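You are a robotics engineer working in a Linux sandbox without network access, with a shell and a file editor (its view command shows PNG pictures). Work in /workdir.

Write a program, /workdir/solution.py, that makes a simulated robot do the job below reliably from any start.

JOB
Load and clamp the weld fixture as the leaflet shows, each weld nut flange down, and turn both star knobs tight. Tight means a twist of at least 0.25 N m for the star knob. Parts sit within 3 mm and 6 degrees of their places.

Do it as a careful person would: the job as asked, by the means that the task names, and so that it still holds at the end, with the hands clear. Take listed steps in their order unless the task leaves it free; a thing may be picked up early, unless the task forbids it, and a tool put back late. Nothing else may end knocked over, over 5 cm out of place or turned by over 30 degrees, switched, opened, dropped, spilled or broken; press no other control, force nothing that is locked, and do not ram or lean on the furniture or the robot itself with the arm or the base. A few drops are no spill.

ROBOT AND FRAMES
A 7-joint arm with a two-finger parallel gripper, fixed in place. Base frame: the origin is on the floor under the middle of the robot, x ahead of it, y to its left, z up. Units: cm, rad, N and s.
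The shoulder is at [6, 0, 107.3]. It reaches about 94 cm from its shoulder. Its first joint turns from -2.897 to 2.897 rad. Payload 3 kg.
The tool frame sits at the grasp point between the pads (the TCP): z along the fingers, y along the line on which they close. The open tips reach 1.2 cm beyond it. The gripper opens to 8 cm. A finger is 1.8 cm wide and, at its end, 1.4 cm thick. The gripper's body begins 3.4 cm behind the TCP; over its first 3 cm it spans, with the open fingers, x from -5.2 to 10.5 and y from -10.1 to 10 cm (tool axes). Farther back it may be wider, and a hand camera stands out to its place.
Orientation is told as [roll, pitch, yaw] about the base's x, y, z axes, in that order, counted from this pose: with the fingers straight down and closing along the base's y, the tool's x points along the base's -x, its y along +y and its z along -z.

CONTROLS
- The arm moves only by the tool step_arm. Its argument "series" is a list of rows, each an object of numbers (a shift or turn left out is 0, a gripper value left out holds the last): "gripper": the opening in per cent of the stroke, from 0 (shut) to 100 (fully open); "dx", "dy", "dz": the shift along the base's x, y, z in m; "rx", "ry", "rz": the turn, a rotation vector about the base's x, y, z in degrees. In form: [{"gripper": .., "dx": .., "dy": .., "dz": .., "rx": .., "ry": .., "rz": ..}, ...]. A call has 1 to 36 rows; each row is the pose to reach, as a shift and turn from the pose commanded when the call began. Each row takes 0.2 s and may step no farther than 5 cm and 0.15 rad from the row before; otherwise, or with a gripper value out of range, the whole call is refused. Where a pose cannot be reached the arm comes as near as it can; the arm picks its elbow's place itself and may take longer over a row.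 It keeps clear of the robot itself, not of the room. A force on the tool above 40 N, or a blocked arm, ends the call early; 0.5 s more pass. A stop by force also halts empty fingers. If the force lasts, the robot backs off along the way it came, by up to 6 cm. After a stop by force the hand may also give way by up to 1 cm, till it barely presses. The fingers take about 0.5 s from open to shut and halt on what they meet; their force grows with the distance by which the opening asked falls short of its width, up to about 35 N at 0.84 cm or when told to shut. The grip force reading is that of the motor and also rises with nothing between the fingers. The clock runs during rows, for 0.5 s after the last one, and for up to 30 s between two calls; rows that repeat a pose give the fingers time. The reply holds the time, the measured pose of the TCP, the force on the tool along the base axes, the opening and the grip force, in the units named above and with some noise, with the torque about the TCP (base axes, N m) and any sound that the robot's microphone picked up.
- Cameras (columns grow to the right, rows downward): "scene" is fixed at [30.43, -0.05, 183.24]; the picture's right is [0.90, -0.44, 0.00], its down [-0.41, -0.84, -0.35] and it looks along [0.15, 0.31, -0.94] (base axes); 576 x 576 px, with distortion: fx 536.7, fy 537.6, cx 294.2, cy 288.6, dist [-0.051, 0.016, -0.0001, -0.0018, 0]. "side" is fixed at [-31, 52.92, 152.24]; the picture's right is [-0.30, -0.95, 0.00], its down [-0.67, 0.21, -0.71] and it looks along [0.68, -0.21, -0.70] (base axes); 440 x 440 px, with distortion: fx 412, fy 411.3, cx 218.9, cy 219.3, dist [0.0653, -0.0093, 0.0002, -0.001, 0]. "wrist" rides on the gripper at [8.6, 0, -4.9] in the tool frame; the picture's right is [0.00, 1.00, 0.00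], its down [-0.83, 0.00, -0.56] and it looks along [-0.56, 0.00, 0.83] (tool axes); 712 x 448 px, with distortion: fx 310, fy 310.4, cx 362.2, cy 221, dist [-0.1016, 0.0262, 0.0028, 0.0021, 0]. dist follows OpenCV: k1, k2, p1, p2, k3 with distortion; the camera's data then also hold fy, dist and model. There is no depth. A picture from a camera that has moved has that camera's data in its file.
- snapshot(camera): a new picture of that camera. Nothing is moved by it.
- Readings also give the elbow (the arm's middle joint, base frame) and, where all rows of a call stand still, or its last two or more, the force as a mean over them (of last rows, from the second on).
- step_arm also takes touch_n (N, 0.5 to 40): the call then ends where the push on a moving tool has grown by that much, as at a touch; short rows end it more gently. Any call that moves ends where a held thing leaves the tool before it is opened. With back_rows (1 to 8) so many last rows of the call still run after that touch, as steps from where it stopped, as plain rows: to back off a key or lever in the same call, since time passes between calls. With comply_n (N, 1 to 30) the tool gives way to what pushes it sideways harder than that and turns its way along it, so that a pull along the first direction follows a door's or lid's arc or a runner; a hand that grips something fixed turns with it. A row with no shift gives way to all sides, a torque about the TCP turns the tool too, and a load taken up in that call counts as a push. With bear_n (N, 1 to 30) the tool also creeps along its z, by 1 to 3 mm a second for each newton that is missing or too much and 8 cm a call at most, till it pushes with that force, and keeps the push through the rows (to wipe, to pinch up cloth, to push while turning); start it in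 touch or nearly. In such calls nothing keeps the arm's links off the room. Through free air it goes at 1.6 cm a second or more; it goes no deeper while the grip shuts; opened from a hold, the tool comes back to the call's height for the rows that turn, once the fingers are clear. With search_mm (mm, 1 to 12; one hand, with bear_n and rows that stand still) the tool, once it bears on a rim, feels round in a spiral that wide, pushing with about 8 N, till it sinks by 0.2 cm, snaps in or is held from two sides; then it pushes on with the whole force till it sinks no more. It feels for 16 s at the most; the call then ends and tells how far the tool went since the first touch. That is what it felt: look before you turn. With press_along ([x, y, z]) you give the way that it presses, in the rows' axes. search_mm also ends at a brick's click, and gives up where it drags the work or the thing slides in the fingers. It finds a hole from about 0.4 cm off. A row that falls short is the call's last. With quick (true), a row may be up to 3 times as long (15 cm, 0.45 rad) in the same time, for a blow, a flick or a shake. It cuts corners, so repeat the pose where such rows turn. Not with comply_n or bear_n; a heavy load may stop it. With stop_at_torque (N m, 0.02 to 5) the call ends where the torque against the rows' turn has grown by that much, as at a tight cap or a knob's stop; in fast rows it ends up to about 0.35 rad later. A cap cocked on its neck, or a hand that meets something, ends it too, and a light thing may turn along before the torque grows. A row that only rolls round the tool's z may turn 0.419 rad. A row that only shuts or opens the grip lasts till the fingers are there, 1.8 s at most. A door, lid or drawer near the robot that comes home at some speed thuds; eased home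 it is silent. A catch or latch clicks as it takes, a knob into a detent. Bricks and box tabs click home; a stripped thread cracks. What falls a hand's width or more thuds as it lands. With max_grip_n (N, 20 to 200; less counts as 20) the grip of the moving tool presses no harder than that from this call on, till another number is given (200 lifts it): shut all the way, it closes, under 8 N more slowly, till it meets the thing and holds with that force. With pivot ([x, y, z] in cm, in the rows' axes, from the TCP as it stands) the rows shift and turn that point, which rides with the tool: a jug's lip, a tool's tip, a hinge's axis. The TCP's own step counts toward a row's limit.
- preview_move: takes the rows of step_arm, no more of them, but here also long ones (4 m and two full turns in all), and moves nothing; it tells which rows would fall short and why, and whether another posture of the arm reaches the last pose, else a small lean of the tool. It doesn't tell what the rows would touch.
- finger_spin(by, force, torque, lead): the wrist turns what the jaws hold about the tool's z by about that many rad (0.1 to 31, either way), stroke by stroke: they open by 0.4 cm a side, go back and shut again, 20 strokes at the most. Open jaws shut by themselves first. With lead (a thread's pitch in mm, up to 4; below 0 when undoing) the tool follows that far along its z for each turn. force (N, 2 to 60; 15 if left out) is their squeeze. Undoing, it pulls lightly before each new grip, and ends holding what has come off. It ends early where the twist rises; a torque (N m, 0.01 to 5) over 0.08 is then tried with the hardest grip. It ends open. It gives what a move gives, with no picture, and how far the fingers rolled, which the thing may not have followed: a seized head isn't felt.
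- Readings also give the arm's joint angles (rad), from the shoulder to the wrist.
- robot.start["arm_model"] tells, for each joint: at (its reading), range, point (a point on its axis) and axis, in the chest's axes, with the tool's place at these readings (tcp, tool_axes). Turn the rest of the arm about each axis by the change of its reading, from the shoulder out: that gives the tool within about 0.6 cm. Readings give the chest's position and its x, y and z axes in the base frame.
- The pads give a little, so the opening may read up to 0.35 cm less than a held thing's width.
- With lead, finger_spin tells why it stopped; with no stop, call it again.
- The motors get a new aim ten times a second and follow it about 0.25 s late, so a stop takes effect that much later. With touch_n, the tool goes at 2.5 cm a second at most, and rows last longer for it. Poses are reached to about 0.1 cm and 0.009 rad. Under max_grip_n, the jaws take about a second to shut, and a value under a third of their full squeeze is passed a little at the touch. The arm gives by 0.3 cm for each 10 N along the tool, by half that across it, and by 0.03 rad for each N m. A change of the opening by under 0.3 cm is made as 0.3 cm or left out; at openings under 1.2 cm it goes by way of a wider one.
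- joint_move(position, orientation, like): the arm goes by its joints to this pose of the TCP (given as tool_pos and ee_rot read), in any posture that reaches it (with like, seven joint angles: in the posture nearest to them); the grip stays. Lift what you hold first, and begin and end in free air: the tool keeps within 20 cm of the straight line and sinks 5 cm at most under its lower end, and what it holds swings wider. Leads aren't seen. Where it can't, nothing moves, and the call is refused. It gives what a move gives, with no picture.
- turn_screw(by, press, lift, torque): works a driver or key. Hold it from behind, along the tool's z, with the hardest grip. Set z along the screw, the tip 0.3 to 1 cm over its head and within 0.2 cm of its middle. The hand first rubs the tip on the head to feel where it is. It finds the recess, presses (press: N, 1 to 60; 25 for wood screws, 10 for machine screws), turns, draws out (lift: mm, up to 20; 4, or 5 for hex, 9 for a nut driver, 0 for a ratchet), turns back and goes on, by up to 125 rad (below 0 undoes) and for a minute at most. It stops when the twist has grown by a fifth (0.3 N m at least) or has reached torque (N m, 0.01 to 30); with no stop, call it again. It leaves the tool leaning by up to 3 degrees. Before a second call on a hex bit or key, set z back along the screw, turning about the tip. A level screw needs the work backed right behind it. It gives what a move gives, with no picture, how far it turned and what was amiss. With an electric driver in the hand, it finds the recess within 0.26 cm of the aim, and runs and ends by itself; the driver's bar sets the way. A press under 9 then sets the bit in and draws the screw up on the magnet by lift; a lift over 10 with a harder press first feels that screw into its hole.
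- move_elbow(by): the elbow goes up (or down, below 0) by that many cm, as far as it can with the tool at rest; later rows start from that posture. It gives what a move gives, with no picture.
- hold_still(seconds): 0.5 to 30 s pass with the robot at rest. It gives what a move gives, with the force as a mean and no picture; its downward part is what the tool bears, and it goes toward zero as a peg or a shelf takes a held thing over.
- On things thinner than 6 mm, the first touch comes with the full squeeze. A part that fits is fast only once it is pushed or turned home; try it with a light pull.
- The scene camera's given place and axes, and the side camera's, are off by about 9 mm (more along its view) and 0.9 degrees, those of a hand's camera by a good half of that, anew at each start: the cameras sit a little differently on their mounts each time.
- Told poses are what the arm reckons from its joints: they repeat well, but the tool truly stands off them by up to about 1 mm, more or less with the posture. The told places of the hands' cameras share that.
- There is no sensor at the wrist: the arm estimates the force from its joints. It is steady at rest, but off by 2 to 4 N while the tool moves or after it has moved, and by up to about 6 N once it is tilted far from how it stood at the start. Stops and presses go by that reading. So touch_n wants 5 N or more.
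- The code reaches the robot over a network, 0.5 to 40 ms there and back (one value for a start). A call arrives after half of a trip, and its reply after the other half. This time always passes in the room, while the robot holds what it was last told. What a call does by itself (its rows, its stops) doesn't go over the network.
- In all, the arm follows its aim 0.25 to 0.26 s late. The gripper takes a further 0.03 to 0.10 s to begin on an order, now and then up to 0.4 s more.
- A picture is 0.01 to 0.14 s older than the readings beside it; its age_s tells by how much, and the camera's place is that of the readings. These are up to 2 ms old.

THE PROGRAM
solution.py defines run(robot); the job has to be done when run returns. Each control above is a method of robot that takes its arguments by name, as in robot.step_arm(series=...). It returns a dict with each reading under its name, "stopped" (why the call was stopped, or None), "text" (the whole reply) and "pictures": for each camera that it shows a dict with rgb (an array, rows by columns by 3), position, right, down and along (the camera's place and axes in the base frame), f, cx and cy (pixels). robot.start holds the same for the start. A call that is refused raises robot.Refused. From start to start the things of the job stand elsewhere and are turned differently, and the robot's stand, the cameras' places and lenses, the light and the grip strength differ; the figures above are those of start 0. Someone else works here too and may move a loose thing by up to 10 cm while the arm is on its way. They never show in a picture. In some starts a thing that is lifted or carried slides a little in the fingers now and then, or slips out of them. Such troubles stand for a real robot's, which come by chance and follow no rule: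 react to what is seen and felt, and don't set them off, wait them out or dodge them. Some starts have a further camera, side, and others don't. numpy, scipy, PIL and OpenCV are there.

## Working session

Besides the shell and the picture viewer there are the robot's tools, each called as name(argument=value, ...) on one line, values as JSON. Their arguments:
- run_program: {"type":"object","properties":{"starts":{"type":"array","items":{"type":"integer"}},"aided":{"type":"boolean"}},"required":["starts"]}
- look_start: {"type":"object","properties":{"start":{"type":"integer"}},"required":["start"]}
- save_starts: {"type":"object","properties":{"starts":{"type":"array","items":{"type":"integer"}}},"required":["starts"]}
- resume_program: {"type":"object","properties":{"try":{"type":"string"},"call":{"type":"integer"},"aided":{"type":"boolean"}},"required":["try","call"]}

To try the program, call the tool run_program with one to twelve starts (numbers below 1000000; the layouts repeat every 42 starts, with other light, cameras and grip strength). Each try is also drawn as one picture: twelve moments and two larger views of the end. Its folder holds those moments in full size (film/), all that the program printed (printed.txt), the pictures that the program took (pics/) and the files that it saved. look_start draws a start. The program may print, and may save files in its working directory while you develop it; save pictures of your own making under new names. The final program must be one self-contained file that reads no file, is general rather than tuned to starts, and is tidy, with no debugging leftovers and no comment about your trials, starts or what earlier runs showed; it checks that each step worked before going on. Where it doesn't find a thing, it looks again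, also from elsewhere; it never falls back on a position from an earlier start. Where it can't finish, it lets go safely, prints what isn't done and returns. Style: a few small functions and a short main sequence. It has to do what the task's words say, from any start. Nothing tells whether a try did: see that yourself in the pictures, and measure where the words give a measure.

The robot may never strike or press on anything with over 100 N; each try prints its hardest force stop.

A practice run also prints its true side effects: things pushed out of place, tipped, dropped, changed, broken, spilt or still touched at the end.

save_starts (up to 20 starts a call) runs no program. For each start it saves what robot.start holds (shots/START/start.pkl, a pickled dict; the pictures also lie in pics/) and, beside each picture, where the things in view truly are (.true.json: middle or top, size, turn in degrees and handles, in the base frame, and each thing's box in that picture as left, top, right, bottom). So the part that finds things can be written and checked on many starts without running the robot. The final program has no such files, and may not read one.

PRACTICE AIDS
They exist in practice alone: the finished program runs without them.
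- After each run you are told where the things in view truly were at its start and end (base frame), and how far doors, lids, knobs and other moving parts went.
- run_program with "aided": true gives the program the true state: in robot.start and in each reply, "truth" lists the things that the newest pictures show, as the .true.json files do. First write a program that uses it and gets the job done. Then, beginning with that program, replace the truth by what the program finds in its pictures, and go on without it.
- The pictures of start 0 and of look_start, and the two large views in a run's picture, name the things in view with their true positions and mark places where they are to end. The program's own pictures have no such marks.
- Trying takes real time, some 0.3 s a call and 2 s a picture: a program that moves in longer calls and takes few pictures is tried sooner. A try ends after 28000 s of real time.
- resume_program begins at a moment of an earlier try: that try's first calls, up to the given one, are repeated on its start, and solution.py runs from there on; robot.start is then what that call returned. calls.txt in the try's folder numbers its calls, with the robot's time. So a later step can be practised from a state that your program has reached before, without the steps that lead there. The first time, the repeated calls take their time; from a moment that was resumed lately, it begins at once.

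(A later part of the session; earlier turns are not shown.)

run_program(starts=[42,43,44,45,46], aided=true)

```text
start 42: the program ran to its end; ended at 2098 s after 667 calls; force stops 0; side effects: none; picture: runs/031_start42/film.png
truly, at the start (base frame, cm): backing block middle [28.2, 58.3, 76.0], turned -155.0 degrees; hinge pillar middle [32.8, 25.8, 74.9], turned 138.0 degrees; door stay bracket middle [79.1, 4.3, 75.9], turned -44.0 degrees; pilot pin middle [45.9, 54.5, 76.5], turned 100.0 degrees; hinge doubler middle [18.1, 56.3, 74.7], turned -23.0 degrees; angle cleat middle [52.6, 9.9, 75.2], turned -116.0 degrees; clamp strap middle [76.0, 26.6, 74.6], turned 25.0 degrees; pilot pin middle [27.4, 68.3, 76.5], turned -146.0 degrees; hinge doubler middle [13.0, 64.8, 74.7], turned -56.0 degrees; angle cleat middle [65.7, 0.8, 75.2], turned 57.0 degrees; clamp strap middle [69.6, 17.3, 74.6], turned -130.0 degrees; weld nut middle [25.0, 73.0, 74.5], turned 75.0 degrees; weld nut middle [42.5, 29.0, 74.5], turned 136.0 degrees; weld nut middle [30.6, 65.2, 74.5], turned -38.0 degrees; weld nut middle [28.9, 43.0, 74.5], turned -160.0 degrees; star knob middle [59.3, 17.6, 75.0], turned 64.0 degrees
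truly, at the end (base frame, cm): backing block middle [50.5, 36.4, 77.4], turned 135.0 degrees; hinge pillar middle [50.5, 36.5, 77.2], turned -45.0 degrees; door stay bracket middle [50.6, 36.4, 79.0], turned -47.0 degrees; pilot pin middle [57.8, 29.1, 78.3], turned 94.0 degrees; hinge doubler middle [54.6, 32.3, 77.8], turned -45.0 degrees; angle cleat middle [52.0, 29.5, 77.7], turned -45.0 degrees; clamp strap middle [49.7, 44.0, 76.0], turned 36.0 degrees; pilot pin middle [43.2, 43.7, 78.3], turned -163.0 degrees; hinge doubler middle [46.5, 40.5, 77.8], turned -45.0 degrees; angle cleat middle [43.7, 37.7, 77.7], turned -45.0 degrees; clamp strap middle [69.6, 17.3, 74.6], turned -130.0 degrees; weld nut middle [47.5, 39.4, 79.0], turned 14.0 degrees; weld nut middle [53.6, 33.3, 79.0], turned 125.0 degrees; weld nut middle [45.3, 41.6, 79.0], turned -45.0 degrees; weld nut middle [55.7, 31.3, 79.0], turned -109.0 degrees; star knob middle [59.3, 17.6, 75.0], turned 64.0 degrees
pin: dropped on purpose
pin: the pin is out of the hand's reach
block: dropped on purpose
pillar: dropped on purpose
pillar: the pillar jams between the jaws
doubler: dropped on purpose
doubler: the doubler jams between the jaws
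nut: dropped on purpose
bracket: dropped on purpose
bracket: the way down to the bracket is blocked
cleat: dropped on purpose
strap: dropped on purpose
strap: the strap is out of the hand's reach
strap: the strap is out of the hand's reach
strap: the strap is out of the hand's reach
strap: the strap is out of the hand's reach
strap: the strap is out of the hand's reach
strap: the strap is out of the hand's reach
strap: the strap is out of the hand's reach
strap: the strap is out of the hand's reach
strap: the strap is out of the hand's reach
strap: the strap is out of the hand's reach
strap: the strap is out of the hand's reach
strap: the strap is out of the hand's reach
strap: the strap is out of the hand's reach
strap: the strap is out of the hand's reach
strap: the strap is out of the hand's reach
Stopped, because a strap could not be loaded. Not done: strap, strap, knob, knob.

start 43: the program ran to its end; ended at 2769 s after 816 calls; force stops 1, the hardest at 40 N; side effects: none; picture: runs/031_start43/film.png
truly, at the start (base frame, cm): backing block middle [55.9, 28.5, 76.0], turned 162.0 degrees; hinge pillar middle [50.5, 0.0, 74.9], turned -88.0 degrees; door stay bracket middle [52.4, -40.4, 75.9], turned 171.0 degrees; pilot pin middle [48.0, 32.3, 76.5], turned 69.0 degrees; hinge doubler middle [51.9, 21.5, 74.7], turned 179.0 degrees; angle cleat middle [46.0, -23.6, 75.2], turned 142.0 degrees; clamp strap middle [60.6, -28.0, 74.6], turned 180.0 degrees; pilot pin middle [75.7, 4.3, 76.5], turned 171.0 degrees; hinge doubler middle [67.2, 38.4, 74.7], turned -148.0 degrees; angle cleat middle [63.5, -46.1, 75.2], turned 174.0 degrees; clamp strap middle [70.3, -32.2, 74.6], turned 40.0 degrees; weld nut middle [52.1, 41.8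, 74.5], turned 34.0 degrees; weld nut middle [68.5, 20.8, 74.5], turned 146.0 degrees; weld nut middle [57.7, 15.5, 74.5], turned 27.0 degrees; weld nut middle [64.2, 29.8, 74.5], turned -8.0 degrees; star knob middle [43.7, -2.8, 75.0], turned 0.0 degrees
truly, at the end (base frame, cm): backing block middle [66.6, 0.1, 77.4], turned -90.0 degrees; hinge pillar middle [66.6, 0.0, 77.2], turned -90.0 degrees; door stay bracket middle [66.6, 0.1, 79.0], turned -90.0 degrees; pilot pin middle [66.5, -10.3, 78.3], turned 32.0 degrees; hinge doubler middle [66.5, 5.7, 77.8], turned 90.0 degrees; angle cleat middle [62.5, -5.8, 77.7], turned -90.0 degrees; clamp strap middle [70.9, 7.3, 76.0], turned 0.0 degrees; pilot pin middle [66.5, 10.3, 78.3], turned 101.0 degrees; hinge doubler middle [66.6, -5.8, 77.8], turned 90.0 degrees; angle cleat middle [62.6, 5.8, 77.7], turned -90.0 degrees; clamp strap middle [70.3, -32.2, 74.6], turned 40.0 degrees; weld nut middle [66.5, 4.3, 79.0], turned -28.0 degrees; weld nut middle [66.6, -4.3, 79.0], turned 150.0 degrees; weld nut middle [66.5, -7.3, 79.0], turned -30.0 degrees; weld nut middle [66.5, 7.3, 79.0], turned -29.0 degrees; star knob middle [43.7, -2.8, 75.0], turned 0.0 degrees
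pin: dropped on purpose
block: dropped on purpose
pillar: dropped on purpose
pillar: the pillar is not where it was
pillar: the pillar is not where it was
pillar: the pillar is not where it was
pillar: the pillar is not where it was
pillar: the pillar is not where it was
doubler: dropped on purpose
doubler: the doubler is not where it was
doubler: the doubler is not where it was
doubler: the doubler is out of the hand's reach
doubler: the grip missed the doubler
doubler: the doubler jams between the jaws
doubler: the grip missed the doubler
doubler: the grip missed the doubler
doubler: the grip missed the doubler
nut: dropped on purpose
bracket: dropped on purpose
cleat: dropped on purpose
strap: dropped on purpose
strap: the strap is out of the hand's reach
strap: the strap is out of the hand's reach
strap: the strap is out of the hand's reach
strap: the strap is out of the hand's reach
strap: the strap is out of the hand's reach
strap: the strap is out of the hand's reach
strap: the strap is out of the hand's reach
strap: the strap is out of the hand's reach
strap: the strap is out of the hand's reach
strap: the strap is out of the hand's reach
strap: the strap is out of the hand's reach
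strap: the strap is out of the hand's reach
strap: the strap is out of the hand's reach
strap: the strap is out of the hand's reach
strap: the strap is out of the hand's reach
Stopped, because a strap could not be loaded. Not done: strap, strap, knob, knob.

start 44: the program ran to its end; ended at 474 s after 148 calls; force stops 0; side effects: none; picture: runs/031_start44/film.png
truly, at the start (base frame, cm): backing block middle [9.7, 54.0, 76.0], turned -1.0 degrees; hinge pillar middle [29.5, 33.4, 74.9], turned -55.0 degrees; door stay bracket middle [43.0, 53.9, 75.9], turned -10.0 degrees; pilot pin middle [18.7, 57.2, 76.5], turned 20.0 degrees; hinge doubler middle [23.8, 72.9, 74.7], turned 41.0 degrees; angle cleat middle [46.2, 19.2, 75.2], turned 29.0 degrees; clamp strap middle [67.7, -4.2, 74.6], turned -162.0 degrees; pilot pin middle [7.0, 44.9, 76.5], turned -176.0 degrees; hinge doubler middle [13.0, 61.9, 74.7], turned 132.0 degrees; angle cleat middle [54.6, 13.9, 75.2], turned -97.0 degrees; clamp strap middle [65.8, 17.5, 74.6], turned 155.0 degrees; weld nut middle [19.4, 30.9, 74.5], turned 132.0 degrees; weld nut middle [30.0, 52.7, 74.5], turned -118.0 degrees; weld nut middle [12.1, 41.6, 74.5], turned 173.0 degrees; weld nut middle [32.4, 61.6, 74.5], turned 26.0 degrees; star knob middle [65.6, 35.0, 75.0], turned 168.0 degrees
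truly, at the end (base frame, cm): backing block middle [9.7, 54.0, 76.0], turned -1.0 degrees; hinge pillar middle [21.9, 39.7, 76.0], turned -69.0 degrees; door stay bracket middle [43.0, 53.9, 75.9], turned -10.0 degrees; pilot pin middle [20.3, 41.2, 74.9], turned 47.0 degrees; hinge doubler middle [23.8, 72.9, 74.7], turned 41.0 degrees; angle cleat middle [46.2, 19.2, 75.2], turned 29.0 degrees; clamp strap middle [67.7, -4.2, 74.6], turned -162.0 degrees; pilot pin middle [36.2, 43.7, 78.3], turned 136.0 degrees; hinge doubler middle [13.0, 61.9, 74.7], turned 132.0 degrees; angle cleat middle [54.6, 13.9, 75.2], turned -97.0 degrees; clamp strap middle [65.8, 17.5, 74.6], turned 155.0 degrees; weld nut middle [19.4, 30.9, 74.5], turned 132.0 degrees; weld nut middle [30.0, 52.7, 74.5], turned -118.0 degrees; weld nut middle [12.1, 41.6, 74.5], turned 173.0 degrees; weld nut middle [32.4, 61.6, 74.5], turned 26.0 degrees; star knob middle [65.6, 35.0, 75.0], turned 168.0 degrees
pin: dropped on purpose
Stopped, because a pin is not to be found. Not done: pin, block, pillar, doubler, doubler, nut, nut, nut, nut, bracket, cleat, cleat, strap, strap, knob, knob.

start 45: the program ran to its end; ended at 1189 s after 353 calls; force stops 0; side effects: none; picture: runs/031_start45/film.png
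truly, at the start (base frame, cm): backing block middle [9.5, 52.9, 76.0], turned -30.0 degrees; hinge pillar middle [38.6, 25.9, 74.9], turned -60.0 degrees; door stay bracket middle [86.4, 19.2, 75.9], turned -20.0 degrees; pilot pin middle [12.9, 69.6, 76.5], turned 71.0 degrees; hinge doubler middle [9.3, 75.4, 74.7], turned -106.0 degrees; angle cleat middle [58.4, 5.6, 75.2], turned -4.0 degrees; clamp strap middle [61.5, 28.3, 74.6], turned 129.0 degrees; pilot pin middle [19.6, 51.0, 76.5], turned -79.0 degrees; hinge doubler middle [0.6, 71.8, 74.7], turned -12.0 degrees; angle cleat middle [79.3, 12.5, 75.2], turned -132.0 degrees; clamp strap middle [71.4, 20.8, 74.6], turned 94.0 degrees; weld nut middle [27.4, 53.9, 74.5], turned 173.0 degrees; weld nut middle [6.1, 59.1, 74.5], turned 137.0 degrees; weld nut middle [32.0, 76.6, 74.5], turned -80.0 degrees; weld nut middle [28.2, 81.7, 74.5], turned -66.0 degrees; star knob middle [73.3, 32.6, 75.0], turned 5.0 degrees
truly, at the end (base frame, cm): backing block middle [43.5, 43.5, 77.4], turned 135.0 degrees; hinge pillar middle [43.4, 43.6, 77.2], turned -45.0 degrees; door stay bracket middle [86.4, 19.2, 75.9], turned -20.0 degrees; pilot pin middle [50.8, 36.3, 78.3], turned 104.0 degrees; hinge doubler middle [44.5, 52.0, 76.1], turned 122.0 degrees; angle cleat middle [58.4, 5.6, 75.2], turned -4.0 degrees; clamp strap middle [61.5, 28.3, 74.6], turned 129.0 degrees; pilot pin middle [36.2, 50.8, 78.3], turned 118.0 degrees; hinge doubler middle [0.6, 71.8, 74.7], turned -12.0 degrees; angle cleat middle [79.3, 12.5, 75.2], turned -132.0 degrees; clamp strap middle [71.4, 20.8, 74.6], turned 94.0 degrees; weld nut middle [27.4, 53.9, 74.5], turned 173.0 degrees; weld nut middle [6.1, 59.1, 74.5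], turned 137.0 degrees; weld nut middle [32.0, 76.6, 74.5], turned -80.0 degrees; weld nut middle [28.2, 81.7, 74.5], turned -66.0 degrees; star knob middle [73.3, 32.6, 75.0], turned 5.0 degrees
pin: dropped on purpose
pin: a move stopped in row 7: the held thing left the tool
block: dropped on purpose
pillar: dropped on purpose
doubler: dropped on purpose
doubler: the doubler is out of the hand's reach
doubler: the doubler is out of the hand's reach
doubler: the doubler is out of the hand's reach
doubler: the doubler is out of the hand's reach
doubler: the doubler is out of the hand's reach
doubler: the doubler is out of the hand's reach
doubler: the doubler is out of the hand's reach
doubler: the doubler is out of the hand's reach
doubler: the doubler is out of the hand's reach
doubler: the doubler is out of the hand's reach
doubler: the doubler is out of the hand's reach
doubler: the doubler is out of the hand's reach
doubler: the doubler is out of the hand's reach
doubler: the doubler is out of the hand's reach
doubler: the doubler is out of the hand's reach
Stopped, because a doubler could not be loaded. Not done: doubler, doubler, nut, nut, nut, nut, bracket, cleat, cleat, strap, strap, knob, knob.

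start 46: the program ran to its end; ended at 2429 s after 985 calls; force stops 0; side effects: none; picture: runs/031_start46/film.png
truly, at the start (base frame, cm): backing block middle [78.4, 34.8, 76.0], turned 141.0 degrees; hinge pillar middle [45.4, -1.8, 74.9], turned -93.0 degrees; door stay bracket middle [81.2, -29.9, 75.9], turned 95.0 degrees; pilot pin middle [52.5, 0.4, 76.5], turned 58.0 degrees; hinge doubler middle [62.0, 25.0, 74.7], turned -82.0 degrees; angle cleat middle [68.6, -39.9, 75.2], turned 148.0 degrees; clamp strap middle [43.4, -31.6, 74.6], turned -54.0 degrees; pilot pin middle [40.1, 15.9, 76.5], turned -10.0 degrees; hinge doubler middle [64.8, 39.5, 74.7], turned -40.0 degrees; angle cleat middle [56.5, -23.4, 75.2], turned -139.0 degrees; clamp strap middle [50.0, -47.3, 74.6], turned 72.0 degrees; weld nut middle [72.6, 30.2, 74.5], turned 96.0 degrees; weld nut middle [52.1, 42.0, 74.5], turned -84.0 degrees; weld nut middle [54.8, 33.2, 74.5], turned -68.0 degrees; weld nut middle [41.7, 23.9, 74.5], turned -137.0 degrees; star knob middle [64.4, -20.2, 75.0], turned 43.0 degrees
truly, at the end (base frame, cm): backing block middle [61.5, 0.0, 77.4], turned 90.0 degrees; hinge pillar middle [61.5, 0.1, 77.2], turned -90.0 degrees; door stay bracket middle [61.5, 0.1, 79.0], turned -90.0 degrees; pilot pin middle [61.5, -10.3, 78.3], turned 121.0 degrees; hinge doubler middle [61.5, 5.9, 77.8], turned -90.0 degrees; angle cleat middle [57.6, 5.9, 77.7], turned -88.0 degrees; clamp strap middle [64.6, 12.8, 78.8], turned -90.0 degrees; pilot pin middle [61.5, 10.3, 78.3], turned -35.0 degrees; hinge doubler middle [61.5, -5.8, 77.8], turned -89.0 degrees; angle cleat middle [57.6, -5.8, 77.7], turned -90.0 degrees;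 clamp strap middle [64.6, -12.7, 78.8], turned -90.0 degrees; weld nut middle [61.5, 7.3, 78.9], turned -29.0 degrees; weld nut middle [61.5, -7.3, 78.9], turned -148.0 degrees; weld nut middle [61.4, -4.3, 78.9], turned -108.0 degrees; weld nut middle [61.5, 4.3, 78.9], turned -150.0 degrees; star knob middle [65.7, -12.8, 80.4], turned -7.0 degrees
pin: dropped on purpose
pin: a move stopped in row 9: the held thing left the tool
block: dropped on purpose
pillar: dropped on purpose
pillar: a move stopped in row 3: the held thing left the tool
doubler: the doubler didn't come up
doubler: dropped on purpose
nut: dropped on purpose
bracket: dropped on purpose
cleat: dropped on purpose
cleat: a move stopped in row 7: the held thing left the tool
strap: dropped on purpose
strap: a move stopped in row 5: the held thing left the tool
strap: the way down to the strap is blocked
knob: the knob didn't come up
knob: dropped on purpose
knob: aborted for a test
knob: aborted for a test
The fixture is loaded and both knobs are tight.
```

```bash
cd /workdir && wc -l src/*.py && cat build.sh && cat src/10_geometry.py
```

```text
  239 src/10_geometry.py
  188 src/20_vision.py
  177 src/25_find.py
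  126 src/30_arm.py
  276 src/35_plan.py
  414 src/40_job.py
   67 src/90_dev.py
 1487 total
#!/bin/sh
# build.sh [run-folder call [last-kind [drops]]] : dev build, optionally with the state saved at that call
cd /workdir; cat src/[1-8]*.py src/90_dev.py > solution.py; cat src/[1-8]*.py > lib.py; echo "def log(*a): pass" >> lib.py
if [ -n "$1" ] && [ "$1" != - ]; then python - "$1" "$2" >> solution.py <<'P'
import sys
print(f'''
_S = pickle.loads({open(f"runs/{sys.argv[1]}/state_{sys.argv[2]}.pkl","rb").read()!r})
_N[0] = {sys.argv[2]}
def survey(station):
    station.arm.mount = _S['mount']; station.things = [Thing(*t) for t in _S['things']]
    station.top = np.unpackbits(_S['top']).astype(bool)
''')
P
fi
[ -n "$3" ] && echo "LAST = '$3'" >> solution.py
[ -n "$4" ] && echo "DROPS.update($4)" >> solution.py
python -c "import solution"
"""Load and clamp the weld fixture as its leaflet shows.

Every thing has a small solid model (cm). Colours tell roughly where it is, and the model's
edges are then fitted to the hand camera's picture. Poses are 4x4 matrices in the base frame.
"""
import copy
import itertools
from dataclasses import dataclass
from functools import cache, cached_property

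import cv2
import numpy as np
from scipy.ndimage import gaussian_filter
from scipy.optimize import least_squares
from scipy.spatial import ConvexHull, KDTree
from scipy.spatial.transform import Rotation

inv, norm, PI = np.linalg.inv, np.linalg.norm, np.pi
SIDES, UP = (-1, 1), np.array([0, 0, 1.0])
BENCH = 74.0                        # height of the bench top
SHOULDER = np.array([6, 0, 107.3])
CHANCE = np.random.default_rng(0)


# ---------------------------------------------------------------- geometry

def pose(shift=(0, 0, 0), turn=(0, 0, 0)):
    T = np.eye(4)
    T[:3, :3], T[:3, 3] = Rotation.from_rotvec(turn).as_matrix(), shift
    return T


def spin(angle):
    return pose(turn=(0, 0, angle))


def rise(height):
    return pose((0, 0, height))


def tipping(a, b):
    """The shortest turn that takes the direction a to b."""
    axis = np.cross(a, b) + (1e-9, 0, 0)
    return pose(turn=axis / norm(axis) * np.arctan2(norm(axis), np.dot(a, b)))


def turn_of(T):
    return Rotation.from_matrix(T[:3, :3]).as_rotvec()


def apply(T, points):
    return np.asarray(points) @ T[:3, :3].T + T[:3, 3]


def apart(A, B, points):
    """How far the points go, at the most, between two poses."""
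    return norm(apply(A, points) - apply(B, points), axis=1).max()


def standing(T, points, clearance=0.0):
    """The pose, moved up or down till the lowest of the points is that far over the bench."""
    return rise(BENCH + clearance - apply(T, points)[:, 2].min()) @ T


def box(xs, ys, zs):
    return np.array(list(itertools.product(xs, ys, zs)), float)


def bar(xs, profile):
    return np.array([(x, y, z) for x in xs for y, z in profile], float)


def lathe(x, y, *profile, n=20):
    """A round body about an upright axis, from (radius, height) pairs."""
    a = np.arange(n) * 2 * PI / n
    return np.vstack([np.c_[x + r * np.cos(a), y + r * np.sin(a), np.full(n, z)] for r, z in profile])


def edge_samples(a, b, normals):
    """Rows of point, direction, the two faces' normals and length, along the edge from a to b."""
    length = norm(b - a)
    n = max(1, round(length / (0.25 if length < 10 else 0.5)))
    return [np.r_[a + (b - a) * (k + 0.5) / n, (b - a) / length, normals, length / n] for k in range(n)]


class Shape:
    """A union of convex solids, each given by its corners, with the rims of its holes."""

    def __init__(self, solids, rims=()):
        self.solids, self.planes, edges, skin = solids, [], [], []
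        for points in solids:
            hull, grain = ConvexHull(points), np.clip(np.ptp(points, axis=0).max() / 30, 0.3, 1.5)
            self.planes.append(np.unique(hull.equations.round(4), axis=0))
            for i, corners in enumerate(hull.simplices):
                a, b, c = points[corners]
                n, m = int(norm(b - a) / grain) + 2, int(norm(c - a) / grain) + 2
                skin += [a + s * (b - a) + t * (c - a)
                         for s in np.linspace(0, 1, n) for t in np.linspace(0, 1, m) if s + t < 1.001]
                for k, j in enumerate(hull.neighbors[i]):
                    normals = hull.equations[[i, j], :3]
                    if i < j and normals[0] @ normals[1] < 0.9999:
                        edges += edge_samples(*points[np.delete(corners, k)], normals.ravel())
        edges = np.array(edges)
        across = 0.02 * (edges[:, 6:9] - edges[:, 9:12])
        edges = list(edges[~(self.holds(edges[:, :3] + across) | self.holds(edges[:, :3] - across))])
        for rim in rims:
            for a, b in zip(rim, np.roll(rim, 1, axis=0)):
                edges += edge_samples(a, b, [0, 0, 1, 0, 0, -1])
        self.edges = np.array(edges)
        self.corners = np.vstack(solids)
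        self.bounds = np.array([[self.corners.min(0), self.corners.max(0)]])
        self.middle = self.bounds[0].mean(0)
        self.radius = norm(self.corners - self.middle, axis=1).max()
        skin = np.vstack([self.edges[:, :3], skin])
        self.skin = skin[np.unique(np.round(skin / 0.25), axis=0, return_index=True)[1]]

    @cached_property
    def hull(self):
        """The outward normals of the convex hull's faces, and the faces' distances from the centre of mass."""
        mass = np.average([points.mean(0) for points in self.solids], 0, [ConvexHull(p).volume for p in self.solids])
        planes = np.unique(ConvexHull(self.corners - mass).equations.round(4), axis=0)
        return planes[:, :3], -planes[:, 3]

    def settled(self, up):
        """Which of its directions is up once the shape, let go with this one up, has come to rest."""
        normals, distances = self.hull
        follows = np.argmax(normals @ normals.T / distances, axis=1)
        face = np.argmin(up @ normals.T / distances, axis=-1)
        for _ in range(8):
            face = follows[face]
        return -normals[face]

    def holds(self, points):
        return np.any([(points @ p[:, :3].T + p[:, 3]).max(1) < -1e-3 for p in self.planes], axis=0)

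    def hides(self, points, eye):
        hidden = np.zeros(len(points), bool)
        for p in self.planes:
            start = points @ p[:, :3].T + p[:, 3] + 0.02
            slope = (eye - points) @ p[:, :3].T + 1e-9
            t = -start / slope
            hidden |= np.where(slope < 0, t, 0).max(1).clip(0) < np.where(slope > 0, t, 1).min(1)
        return hidden

    def outline(self, eye):
        """The silhouette and the sharp edges, as seen from eye."""
        e = self.edges
        faces = [np.sum(e[:, k:k + 3] * (eye - e[:, :3]), axis=1) > 0 for k in (6, 9)]
        sharp = np.sum(e[:, 6:9] * e[:, 9:12], axis=1) < 0.6
        e = e[(faces[0] != faces[1]) | (faces[0] & sharp)]
        return e[~self.hides(e[:, :3], eye)]


# ---------------------------------------------------------------- the things
# The fixture's frame lies on the bench under the pocket: x along the rail, y toward the studs.

def channel(length, height):
    return ([bar((-length, length), [(-2.08, 1.15), (2.08, 1.15), (1.96, height), (-1.96, height)])]
            + [box((-length, length), (s * 1.86, s * 2.08), (0, 1.15)) for s in SIDES])


def fixture_half(s):
    return [box((s * 2.07, s * 9.1), (-1.5, 1.5), (1.25, 3.9)),
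            box((s * 9.1, s * 11.5), (-1.5, 1.5), (1.25, 3.5)),
            box((s * 11.5, s * 14.2), (-1.5, 1.5), (1.25, 3.9)),
            box((-2.03, 2.03), (s * 1.56, s * 1.9), (1.25, 1.88)),
            box((s * 3.8, s * 7.8), (-5.8, -3), (1.25, 2.4)),
            box((s * 11.4, s * 14.2), (5.8, 7.6), (1.25, 4.1)),
            lathe(s * 12.8, 4.2, (0.4, 1.25), (0.4, 6.25), (0.3, 6.45), n=12),
            *[box((s * x, s * (x + 0.3)), (5.8, 7.6), (4.1, 4.8)) for x in (11.4, 13.9)],
            *[lathe(s * x, 0, (0.41, 3.9), (0.41, 5.45), (0.2, 5.7), n=12) for x in (4.3, 7.3)],
            *[lathe(s * x, -4, (0.3, 2.4), (0.3, 3.45), (0.18, 3.65), n=12) for x in (4.9, 6.7)],
            *[lathe(s * x, y, (0.6, 1.25), (0.6, 1.85), n=12) for x, y in ((14.8, -6.4), (9.5, 7))]]


SHAPES = {
    "fixture": Shape([box((-16, 16), (-7.6, 8.4), (0, 1.25)), box((-3, 3), (-6.9, -5.62), (1.25, 1.28)),
                      *fixture_half(-1), *fixture_half(1)],
                     [lathe(s * 10.3, 0, (0.63, 3.5)) for s in SIDES]),
    "holder": Shape([box((-30.8, -21.4), (3.25, 7.65), (0, 0.6))]
                    + [lathe(x, 5.45, (1.1, 0.6), (1.1, 2)) for x in (-28.25, -23.95)]),
    "leaflet": Shape([bar((-21, 21), [(0, 0), (0, 0.4), (15.8, 27.8), (15.8, 0)])]),
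    "pin": Shape([lathe(0, 0, (0.58, 0), (0.58, 1.73)), lathe(0, 0, (0.98, 1.73), (0.98, 2.12)),
                  lathe(0, 0, (0.58, 2.12), (0.58, 4.26), (0.2, 4.98))]),
    "block": Shape([box((-1.97, 1.97), (-1.48, 1.48), (0, 2.57)),
                    lathe(0, 0, (0.4, 2.57), (0.4, 3.78), (0.2, 4.02), n=12)]),
    "pillar": Shape([bar((-14.2, 14.2), [(-1.78, 1.72), (1.78, 1.72), (1.68, 1.88), (-1.68, 1.88)])]
                    + [box((-14.2, 14.2), (s * 1.58, s * 1.78), (0, 1.72)) for s in SIDES]
                    + [box((-14.2, 14.2), (s * 1.78, s * 2.8), (0, 0.2)) for s in SIDES],
                    [lathe(x, 0, (0.63 if abs(x) > 10 else 0.46, 1.88))
                     for x in (-10.3, -7.3, -4.3, 0, 4.3, 7.3, 10.3)]),
    "doubler": Shape(channel(3, 1.35), [lathe(s * 1.5, 0, (0.44, z)) for s in SIDES for z in (1.15, 1.35)]),
    "nut": Shape([lathe(0, 0, (1.09, 0), (1.09, 0.2)), lathe(0, 0, (0.99, 0.2), (0.99, 1), n=6)],
                 [lathe(0, 0, (0.44, z)) for z in (0, 1)]),
    "bracket": Shape(channel(1.7, 1.33) + [box((-1.39, 1.39), (1.88, 2.08), (1.33, 3.8))],
                     [lathe(0, 0, (0.44, z)) for z in (1.15, 1.33)]),
    "cleat": Shape([box((-1.8, 1.8), (-1.6, 1.75), (0, 0.22)), box((-1.8, 1.8), (-1.6, -1.38), (0.22, 2.4))]
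                   + [bar((s * 1.6, s * 1.8), [(-1.38, 0.22), (0.85, 0.22), (-1.38, 2.22)]) for s in SIDES],
                   [lathe(s * 0.9, 0, (0.36, z)) for s in SIDES for z in (0, 0.22)]),
    "strap": Shape([bar((-1, 1), [(-5.38, 0), (3, 0), (3, 1.2), (-3.55, 1.2), (-5.38, 0.5)])],
                   [lathe(0, 0, (0.47, z)) for z in (0, 1.2)]),
    "knob": Shape([lathe(0, 0, (0.85, 0), (0.85, 0.98)), lathe(0, 0, (1.66, 0.98), (1.66, 1.89), (0.6, 2.1))]
                  + [apply(spin(k * PI / 3), np.vstack([lathe(s * 1.28, 0, (0.7, 0.98), (0.7, 1.91), n=12)
                                                        for s in SIDES])) for k in range(3)],
                  [lathe(0, 0, (0.42, z)) for z in (0, 2.1)]),
}


@dataclass(eq=False)
class Thing:
    kind: str
    pose: np.ndarray
    loose: bool = True

    @property
    def shape(self):
        return SHAPES[self.kind]

    @property
    def middle(self):
        return apply(self.pose, self.shape.middle)

    @property
    def solids(self):
        return [apply(self.pose, points) for points in self.shape.solids]


def hand_boxes(opening):
    """Lower and upper corners of boxes round the fingers, gripper, camera and wrist (tool frame)."""
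    y = opening / 2
    fingers = [np.sort([(-w, s * y, z0), (w, s * (y + t), z1)], axis=0)
               for s in SIDES for w, t, z0, z1 in ((0.92, 1.42, -0.4, 1.2), (1.1, 2.7, -3.4, -0.4))]
    return np.array(fingers + [[(-3.2, -10.4, -12), (3.2, 10.4, -3.4)], [(3, -2.2, -11), (10.8, 2.2, -3.4)],
                               [(-5.25, -3, -10), (-3, 3, -4.4)], [(-5.8, -5.8, -16), (5.8, 5.8, -10)],
                               [(-7.5, -7.5, -30), (7.5, 7.5, -16)]])


def hand_corners(opening):
    return hand_boxes(opening)[:, box((0, 1), (0, 1), (0, 1)).astype(int), range(3)].reshape(-1, 3)
```

```bash
cd /workdir && cat src/40_job.py
```

```text
# ---------------------------------------------------------------- the job

# The leaflet's steps: the part, its places in the fixture's frame, and how far over them it meets its guide.
STEPS = {"pin": ([(-10.3, 0, 1.78), (10.3, 0, 1.78)], 1.7),
         "block": ([(0, 0, 1.33)], 2.6),
         "pillar": ([(0, 0, 2.25)], 2.9),
         "doubler": ([(-5.8, 0, 3.03), (5.8, 0, 3.03)], 1.55),
         "nut": ([(x, 0, 4.38) for x in (-7.3, -4.3, 4.3, 7.3)], 1.4),
         "bracket": ([(0, 0, 3.03)], 1.15),
         "cleat": ([(-5.8, -4, 2.43), (5.8, -4, 2.43)], 1.25),
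         "strap": ([(-12.8, 4.2, 4.13), (12.8, 4.2, 4.13)], 2.35),
         "knob": ([(-12.8, 4.2, 5.33), (12.8, 4.2, 5.33)], 1.15)}
PARTS = [kind for kind, (places, _) in STEPS.items() for _ in places]
PITCH, TWIST = 0.125, 0.6           # of the studs' thread (cm); to which the knobs are turned (N m)
LOOKOUTS = [(0, -10), (-30, -10), (-48, -8), (-36, 12), (0, 12), (36, 12), (48, -8), (30, -10)]     # cover the bench
EMPTY = 0.1                         # shut jaws that read less than this hold nothing


class Station:
    """The arm and what is known of the bench."""

    def __init__(self, robot):
        self.arm = Arm(robot)
        self.things = []            # the fixture, the pins' holder, the leaflet, then the parts
        self.held = None            # the part in the hand, with its pose in the tool's frame
        self.top = None             # which cells of the grid lie on the bench
        self.scene = SHOULDER       # where a part was last handled

    @property
    def fixture(self):
        return self.things[0]

    def others(self, thing):
        return [other for other in self.things if other is not thing]

    def on_plate(self, point):
        return np.all(abs(apply(inv(self.fixture.pose), point)[:2]) < (16, 8))

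    def on_bench(self, points):
        cells = (apply(inv(self.fixture.pose), points) - GRID[0])[:, :2] / 0.4
        return lookup(self.top.reshape(GRID_SIZE), cells).all()

    def goals(self, kind):
        """The places for parts of a kind that are still empty."""
        seated = [thing.pose for thing in self.things if thing.kind == kind and not thing.loose]
        places = [self.fixture.pose @ pose(place) for place in STEPS[kind][0]]
        return [goal for goal in places if all(norm((goal - T)[:3, 3]) > 1 for T in seated)]

    def missing(self):
        kinds = list(PARTS)
        for thing in self.things[3:] + [self.held] * bool(self.held):
            kinds.remove(thing.kind)
        return kinds

    def go(self, goal, opening=None):
        """Move clear of all things; tells whether the joints let the tool get there."""
        route = plan_route(self.arm.pose, goal, Space(self.things), max(opening or 0, self.arm.opening), self.held)
        need(route, "there is no free way")
        there = self.arm.move(*route, opening=opening)
        need(there or not self.arm.reply["stopped"], f"a move {self.arm.reply['stopped']}".split(";")[0])
        return there

    def travel(self, goal, opening=None):
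        """Go to a pose, by way of a fresh posture if the present one won't do."""
        if self.arm.twisted and not self.held or not self.go(goal, opening):
            high = pose(SHOULDER + 48 * outward(self.arm.pose), turn_of(self.arm.pose))
            self.go(high)
            need(self.arm.pose[2, 3] > BENCH + 20, "the arm can't get up")
            self.arm.untwist(high)
            need(self.go(goal, opening), "the arm doesn't reach")

    def look_at(self, point, distance, yaw, lean):
        """A picture of a point, from as near to the asked viewpoint as reach and room allow."""
        T, space = facing(point, distance, yaw, lean), Space(self.things)
        for _ in range(40):
            if leeway(T) > 1.5 and space.room([T], 8) > 1.5:
                break
            T = pose(np.sign(42 - radius(T[:3, 3])) * outward(T)) @ T
        self.travel(T, 8)
        return self.arm.look()


def sight_fixture(view, starts):
    shape = SHAPES["fixture"]
    return max((fit([view], shape, slide([view], shape, T, 2.5)[1], (1, 1, 1, 0.04, 0.04, 0.04)) for T in starts),
               key=lambda f: f[1], default=(None, 0))


def first_sight(arm):
    """A picture from high over the fixture, and the fixture's pose in it."""
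    spots = [T[:3, 3] for picture in arm.robot.start["pictures"].values() for T in plate_poses(View(picture))[:1]]
    spots += [(SHOULDER[0] + 58 * np.cos(a), 58 * np.sin(a), BENCH) for a in (0, 0.7, -0.7)]
    arm.move(rise(max(0, 108 - arm.pose[2, 3])) @ arm.pose, opening=8)
    for spot in spots:
        arm.move(facing(spot, 46, bearing(spot), -0.15))
        view = arm.look()
        T, score = sight_fixture(view, plate_poses(view))
        if score > 0.5:
            return view, inv(view.camera) @ T
    raise Setback("the fixture is not to be seen")


def survey(station):
    """Look over the bench, work out how the camera sits, and find the fixture, the leaflet and the parts."""
    arm, sightings = station.arm, [first_sight(station.arm)]
    views = [sightings[0][0]]

    def update(leaflet_views):
        arm.mount, F = calibrate(sightings)
        for view in views:
            view.camera = view.told @ arm.mount
        station.things[:2] = Thing("fixture", F, False), Thing("holder", F, False)
        if leaflet_views:
            station.things[2:] = [find_leaflet(leaflet_views, station.fixture)]

    update(views)
    round_fixture = [(0, 0, 27, -PI / 2, -0.1), (0, 0, 27, PI / 2, -0.1), (0, -2, 27, PI, -0.35)]
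    for x, y, distance, turn, lean in round_fixture + [(x, y, 33, 0, -0.25) for x, y in LOOKOUTS]:
        F = station.fixture.pose
        views.append(station.look_at(apply(F, (x, y, 0)), distance, turn_of(F)[2] + PI / 2 + turn, lean))
        T, score = sight_fixture(views[-1], [F])
        if score > 0.5:
            sightings.append((views[-1], inv(views[-1].camera) @ T))
            update(None)
    update(views)
    station.top = bench_top(views, station.things)
    station.things += find_parts(views, station.things, station.missing(), station.top)
    log('mount', arm.mount[:3, 3], np.degrees(turn_of(arm.mount)), 'F', station.fixture.pose[:3, 3], len(sightings), 'missing', station.missing())


def review(station, point):
    """Look at the bench round a point anew: forget the parts that are gone, and find the missing ones."""
    views = [station.look_at(point, 25, bearing(point) + a, -0.05) for a in (-0.9, 0.3, 1.5)]
    for thing in [thing for thing in station.things if thing.loose and norm((thing.middle - point)[:2]) < 16]:
        showing = [view for view in views if view.shows([thing.middle])[0]]
        if showing and likeness(showing, thing, station.others(thing)) < 0.4:
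            log('gone', thing.kind)
            station.things.remove(thing)
    area = station.top & (norm((apply(station.fixture.pose, GRID) - point)[:, :2], axis=1) < 22)
    station.things += find_parts(views, station.things, station.missing(), area, tumbled=True)
    log('review', point, 'missing', station.missing())


def find(station, kind):
    """The loose parts of a kind. While one is missing, the bench is searched again, nearest spots first."""
    spots = apply(station.fixture.pose, box((0, -21, 21, -42, 42), (-12, 12), [0]))
    for spot in sorted(spots, key=lambda spot: norm(spot - station.scene)):
        if kind in station.missing():
            review(station, spot)
    parts = [thing for thing in station.things if thing.kind == kind and thing.loose]
    if not parts:
        raise Stuck(f"a {kind} is not to be found")
    return [thing for thing in parts if station.on_plate(thing.middle)] or parts


def pick(station, thing, grasp):
    """Take a part, after a last look at it from close by."""
    arm, station.scene = station.arm, thing.middle
    station.travel(lifted(thing.pose @ grasp.tool, 5), grasp.opening)
    station.things.remove(thing)
    view = arm.look()
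    slack = (1, 1, 0.05, 0.005, 0.005, 0.002 if thing.kind == "pin" and thing.pose[2, 2] > 0.8 else 0.2)
    starts = [slide([view], thing.shape, T, 0.6, station.things)[1] for T in lookalikes(thing)]
    seen, score = max((fit([view], thing.shape, T, slack, station.things) for T in starts), key=lambda f: f[1])
    log('refit', (seen - thing.pose)[:3, 3], np.degrees(turn_of(inv(thing.pose) @ seen)), score, 'lean', lean_of(thing.pose @ grasp.tool))
    need(score > 0.3 and norm((seen - thing.pose)[:3, 3]) < 1, f"the {thing.kind} is not where it was")
    T = seen @ grasp.tool
    need(arm.move(lifted(T, 4), T, step=0.5, touch_n=10), f"the way down to the {thing.kind} is blocked")
    x, _, z = (inv(arm.pose) @ T)[:3, 3]
    if not (arm.grip(0, 20) and arm.grip(0)):
        arm.grip(arm.opening + 0.7)
        raise Setback(f"the {thing.kind} jams between the jaws")
    log('grip', arm.opening, grasp.width, arm.reply['gripper_force'])
    need(arm.opening > EMPTY, f"the grip missed the {thing.kind}")
    station.held = Thing(thing.kind, pose((x, 0, z)) @ grasp.held)
    need(arm.move(lifted(arm.pose, 5)), f"the {thing.kind} didn't come up")


def let_go(station):
    """Open the jaws round the part and draw the hand back."""
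    arm = station.arm
    station.scene = apply(arm.pose, station.held.middle)
    arm.grip(arm.opening + 0.7)
    station.held = None
    arm.move(*way_out(arm.pose))


def set_down(station):
    """Put the held part on a free spot of the bench, as upright as may be, and see how it came to lie."""
    arm, cells = station.arm, apply(station.fixture.pose, GRID)
    taken = np.vstack([cells[~station.top]] + [apply(thing.pose, thing.shape.skin) for thing in station.things])
    taken = np.vstack([taken, station.scene])
    spots = cells.reshape(*GRID_SIZE, 3)[::4, ::4].reshape(-1, 3)
    clearances = KDTree(taken[:, :2]).query(spots[:, :2])[0]
    good = (clearances > 3) & (abs(radius(spots) - 54) < 14)
    goal = station.goals(station.held.kind)[0]
    T = plan_rest(station.held, arm.opening, arm.pose, spots[good], clearances[good], Space(station.things), goal,
                  station.on_bench)
    need(T is not None, "there is no free spot on the bench")
    station.travel(lifted(T, 3))
    arm.move(T, step=0.3, touch_n=6)
    log('set down', (inv(station.fixture.pose) @ T)[:3, 3], T[2, :3], wrist_turn(T), (arm.pose - T)[:3, 3], (arm.reply['stopped'] or '')[:50])
    let_go(station)
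    review(station, station.scene)


def in_hand(view, held):
    """The pose of the held part in the tool's frame: as it was gripped, unless it has clearly slid."""
    def fitted(H, slack):
        T, score = fit([view], held.shape, view.tool @ H, slack, axes=view.tool, blurs=(5, 3, 2, 1.5, 1.5))
        return inv(view.tool) @ T, score

    H, score = fitted(held.pose, (0.035, 0.1, 0.035, 0.002, 0.002, 0.002))
    slid = max((fitted(pose((x, 0, z), (0, tip, 0)) @ held.pose, (0.1, 0.05, 0.1, 0.003, 0.05, 0.003))
                for x in (0, -0.4, 0.4) for z in (0, 0.4, 0.8) for tip in (0, -0.2, 0.2)), key=lambda f: f[1])
    log('inhand', (H - held.pose)[:3, 3], score, (slid[0] - held.pose)[:3, 3], np.degrees(turn_of(slid[0] @ inv(held.pose)))[1], slid[1], apply(held.pose, held.shape.middle))
    if slid[1] > score + min(0.17, 0.3 * score):
        H, score = slid
    need(score > 0.25, f"the {held.kind} sits oddly in the hand")
    return H


def insert(station, target):
    """Lower the held part over its guides, feeling for them where it lands on one."""
    arm, held, F = station.arm, station.held, station.fixture.pose
    high = 0.92 if held.kind == "knob" else 0.27
    hover = rise(max(BENCH + 8.2 - target[2, 3], STEPS[held.kind][1] + 1.3))
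    station.travel(hover @ target @ inv(held.pose))
    for _ in range(3):
        view = arm.look()
        held.pose = in_hand(view, held)
        others = station.things[1:] + [Thing(held.kind, view.tool @ held.pose)]
        seen = fit([view], station.fixture.shape, F, (0.3, 0.3, 0.02, 0.002, 0.002, 0.005), others, blurs=(4, 3, 2, 1.5, 1.5))[0]
        T = seen @ inv(F) @ target @ inv(held.pose)
        log('fixture', arm.pose[:3, :3].T @ (seen @ inv(F) @ target - target)[:3, 3], 'room', Space(station.things).room(above(T, 3), arm.opening))
        need(Space(station.things).room(above(T, 3), arm.opening) > 0, f"the {held.kind} has slid too far")
        arm.move(hover @ T, rise(-0.6) @ T, step=0.25, touch_n=7)
        log('insert', (inv(F) @ arm.pose - inv(F) @ T)[:3, 3], arm.opening, (arm.reply['stopped'] or '')[:70])
        for _ in range(3):
            level = arm.pose[2, 3]
            if level > T[2, 3] + high and arm.opening > EMPTY:
                arm.send([arm.aim] * 3, bear_n=10, search_mm=4)
                log('search', (inv(F) @ arm.pose - inv(F) @ T)[:3, 3], arm.opening, arm.reply['t'], (arm.reply['stopped'] or '')[:60])
            if arm.pose[2, 3] > level - 0.2:
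                break
        need(arm.opening > EMPTY, f"the {held.kind} slipped out")
        if (arm.pose - T)[2, 3] < high:
            return
        arm.move(hover @ T)
    raise Setback(f"the {held.kind} won't go down")


def tighten(station, target, stroke):
    """Screw the held knob down, stroke by stroke, till it has twice stood the twist; lets go and gives its pose."""
    arm, grip, stops = station.arm, inv(station.held.pose), 0
    T = pose((arm.pose @ station.held.pose)[:3, 3], turn_of(target))
    lead = PITCH * stroke / (2 * PI)
    try:
        for k in range(int(12 * 2 * PI / stroke)):
            need(2.9 < arm.opening < 4.1, "the knob is not between the jaws")
            path = [rise(-lead * s) @ T @ spin(-stroke * s) @ grip for s in np.linspace(0, 1, 18)[1:]]
            stops = 0 if arm.send(path, stop_at_torque=TWIST, touch_n=15) else stops + 1
            turned = -turn_of(inv(T) @ arm.pose @ inv(grip))[2]
            if k == 0 or stops: log('stroke', k, turned, (arm.pose @ inv(grip) - target)[:3, 3], arm.reply['wrist_force'], arm.reply['ft_torque'], arm.opening, (arm.reply['stopped'] or '')[:60])
            need(not stops or arm.reply["stopped"], "the hand can't follow the stroke")
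            if stops == 2:
                return pose(target[:3, 3], turn_of(T @ spin(-turned)))
            T = rise(-min(lead, (T - target)[2, 3])) @ T @ spin((PI / 6 - turned) % (PI / 3) - PI / 6)
            arm.grip(KNOB_CLEAR)
            arm.move(T @ grip)
            arm.grip(0, 30)
        raise Setback("the knob doesn't get tight")
    finally:
        let_go(station)


def sits(kind, T, goal):
    """Whether a part at T is in its place."""
    off, period = inv(goal) @ T, PERIOD[kind]
    yaw = (np.arctan2(off[1, 0], off[0, 0]) + period / 2) % period - period / 2
    return norm(off[:3, 3]) < 0.27 and off[2, 2] > np.cos(0.09) and (abs(yaw) < 0.09 or kind in ("pin", "knob"))


def check_seat(station, thing):
    """Make sure that a part that has been let go sits as it should, if need be with a second look."""
    views, slack = [station.arm.look()], (0.2, 0.2, 0.05, 0.03, 0.03, 0.1)
    starts = [thing.pose @ spin(a) for a in ((0, -0.35, 0.35) if PERIOD[thing.kind] < 2 else (0,))]
    for turn in (0.8, -0.8, None):
        T, score = max((fit(views, thing.shape, T, slack, station.things) for T in starts), key=lambda f: f[1])
        log('check', (inv(thing.pose) @ T)[:3, 3], np.degrees(turn_of(inv(thing.pose) @ T)), score)
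        if score > 0.5 and sits(thing.kind, T, thing.pose):
            return station.things.append(thing)
        if turn:
            views.append(station.look_at(thing.middle, 20, bearing(thing.middle) + turn, -0.2))
    raise Setback(f"the {thing.kind} doesn't sit in its place")


def seat(station, thing, grasp, target):
    """Take a part, put it in its place and make sure that it sits there."""
    pick(station, thing, grasp)
    need(abs(station.arm.opening - grasp.width) < 0.25, f"the {thing.kind} is not held square")
    if thing.kind == "knob":
        target, stroke = plan_strokes(station.held, target, Space(station.things), 24)
        insert(station, target)
        target = tighten(station, target, stroke)
    else:
        insert(station, target)
        let_go(station)
    check_seat(station, Thing(thing.kind, target, loose=False))


def screw_home(station, knob, goal):
    """Take hold of a knob that is on its stud already, and turn it tight."""
    off, held = inv(goal) @ knob.pose, Thing("knob", next(square_grasps("knob")).held)
    target, stroke = plan_strokes(held, goal @ spin(turn_of(off)[2]), Space(station.others(knob)), 6)
    T, station.scene = rise(off[2, 3]) @ target @ inv(held.pose), knob.middle
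    station.travel(rise(4) @ T, KNOB_CLEAR)
    need(station.arm.move(T, step=0.5, touch_n=10), "the way down to the knob is blocked")
    station.arm.grip(0, 30)
    station.things.remove(knob)
    station.held = held
    check_seat(station, Thing("knob", tighten(station, target, stroke), loose=False))


def fetch(station, parts):
    """Move one of the parts, or else a thing that hems one in, to a free spot."""
    skin = KDTree(np.vstack([apply(thing.pose, thing.shape.skin) for thing in parts]))
    neighbours = [thing for thing in station.things if thing.loose and thing not in parts
                  and skin.query(apply(thing.pose, thing.shape.skin))[0].min() < 2]
    for things, play in ((parts, 0.7), (neighbours, 0.7), (parts, 0.25)):
        for thing in things:
            grasp = plan_fetch(thing, Space(station.others(thing)), play)
            if grasp:
                log('fetch', thing.kind, (inv(station.fixture.pose) @ thing.pose)[:3, 3], thing.pose[2, 2], grasp.cost, (thing.pose @ grasp.tool)[2, :3], play)
                pick(station, thing, grasp)
                return set_down(station)
    station.things.remove(parts[0])
    station.scene = parts[0].middle
    raise Setback(f"the {parts[0].kind} is out of the hand's reach")


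def advance(station, kind, goal):
    """Bring a part to its place, or else to where it can be taken for that."""
    parts = sorted(find(station, kind), key=lambda thing: norm(thing.middle - goal[:3, 3]))
    off = inv(goal) @ parts[0].pose
    if kind == "knob" and norm(off[:2, 3]) < 0.4 and off[2, 2] > 0.98:
        return screw_home(station, parts[0], goal)
    if sits(kind, parts[0].pose, goal):
        parts[0].loose = False
        return
    for thing in parts:
        grasp, target = plan_load(thing, goal, Space(station.others(thing)), station.arm.pose)
        if grasp:
            return seat(station, thing, grasp, target)
    fetch(station, parts)


def recover(station):
    """After a setback: put down what is still held, and see how things lie."""
    arm = station.arm
    if station.held:
        arm.grip(0)
        station.scene = np.r_[arm.pose[:2, 3], BENCH]
        if arm.opening < EMPTY:
            station.held = None
    arm.move(rise(max(0, BENCH + 11 - arm.pose[2, 3])) @ arm.pose)
    if station.held:
        set_down(station)
    else:
        review(station, station.scene)


def load(station, kind):
    """Fill the next empty place for a part of this kind, setting things right after each setback."""
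    goals, upset = station.goals(kind), False
    for _ in range(16):
        try:
            if upset:
                recover(station)
            upset = False
            advance(station, kind, goals[0])
        except Setback as setback:
            print(f"{kind}: {setback}")
            log('SETBACK', setback, station.arm.reply['t'], (inv(station.fixture.pose) @ station.arm.pose)[:3, 3], station.arm.opening, station.arm.reply['stopped'])
            upset = True
        if len(station.goals(kind)) < len(goals):
            return
    raise Stuck(f"a {kind} could not be loaded")


def withdraw(station):
    """Lower what is still held till it touches, let it go, and lift the hand clear."""
    arm = station.arm
    if station.held:
        arm.move(standing(arm.pose, hand_corners(arm.opening), 0.2), step=0.3, touch_n=6)
        let_go(station)
    arm.move(rise(max(0, BENCH + 24 - arm.pose[2, 3])) @ arm.pose)


def run(robot):
    station, left = Station(robot), list(PARTS)
    try:
        survey(station)
        left = [kind for kind in STEPS for _ in station.goals(kind)]  # DEV
        while left:
            mark(station, left[0])
            load(station, left[0])
            left.pop(0)
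        print("The fixture is loaded and both knobs are tight.")
    except (Setback, Stuck) as trouble:
        print(f"Stopped, because {trouble}. Not done: {', '.join(left)}.")
    withdraw(station)
```

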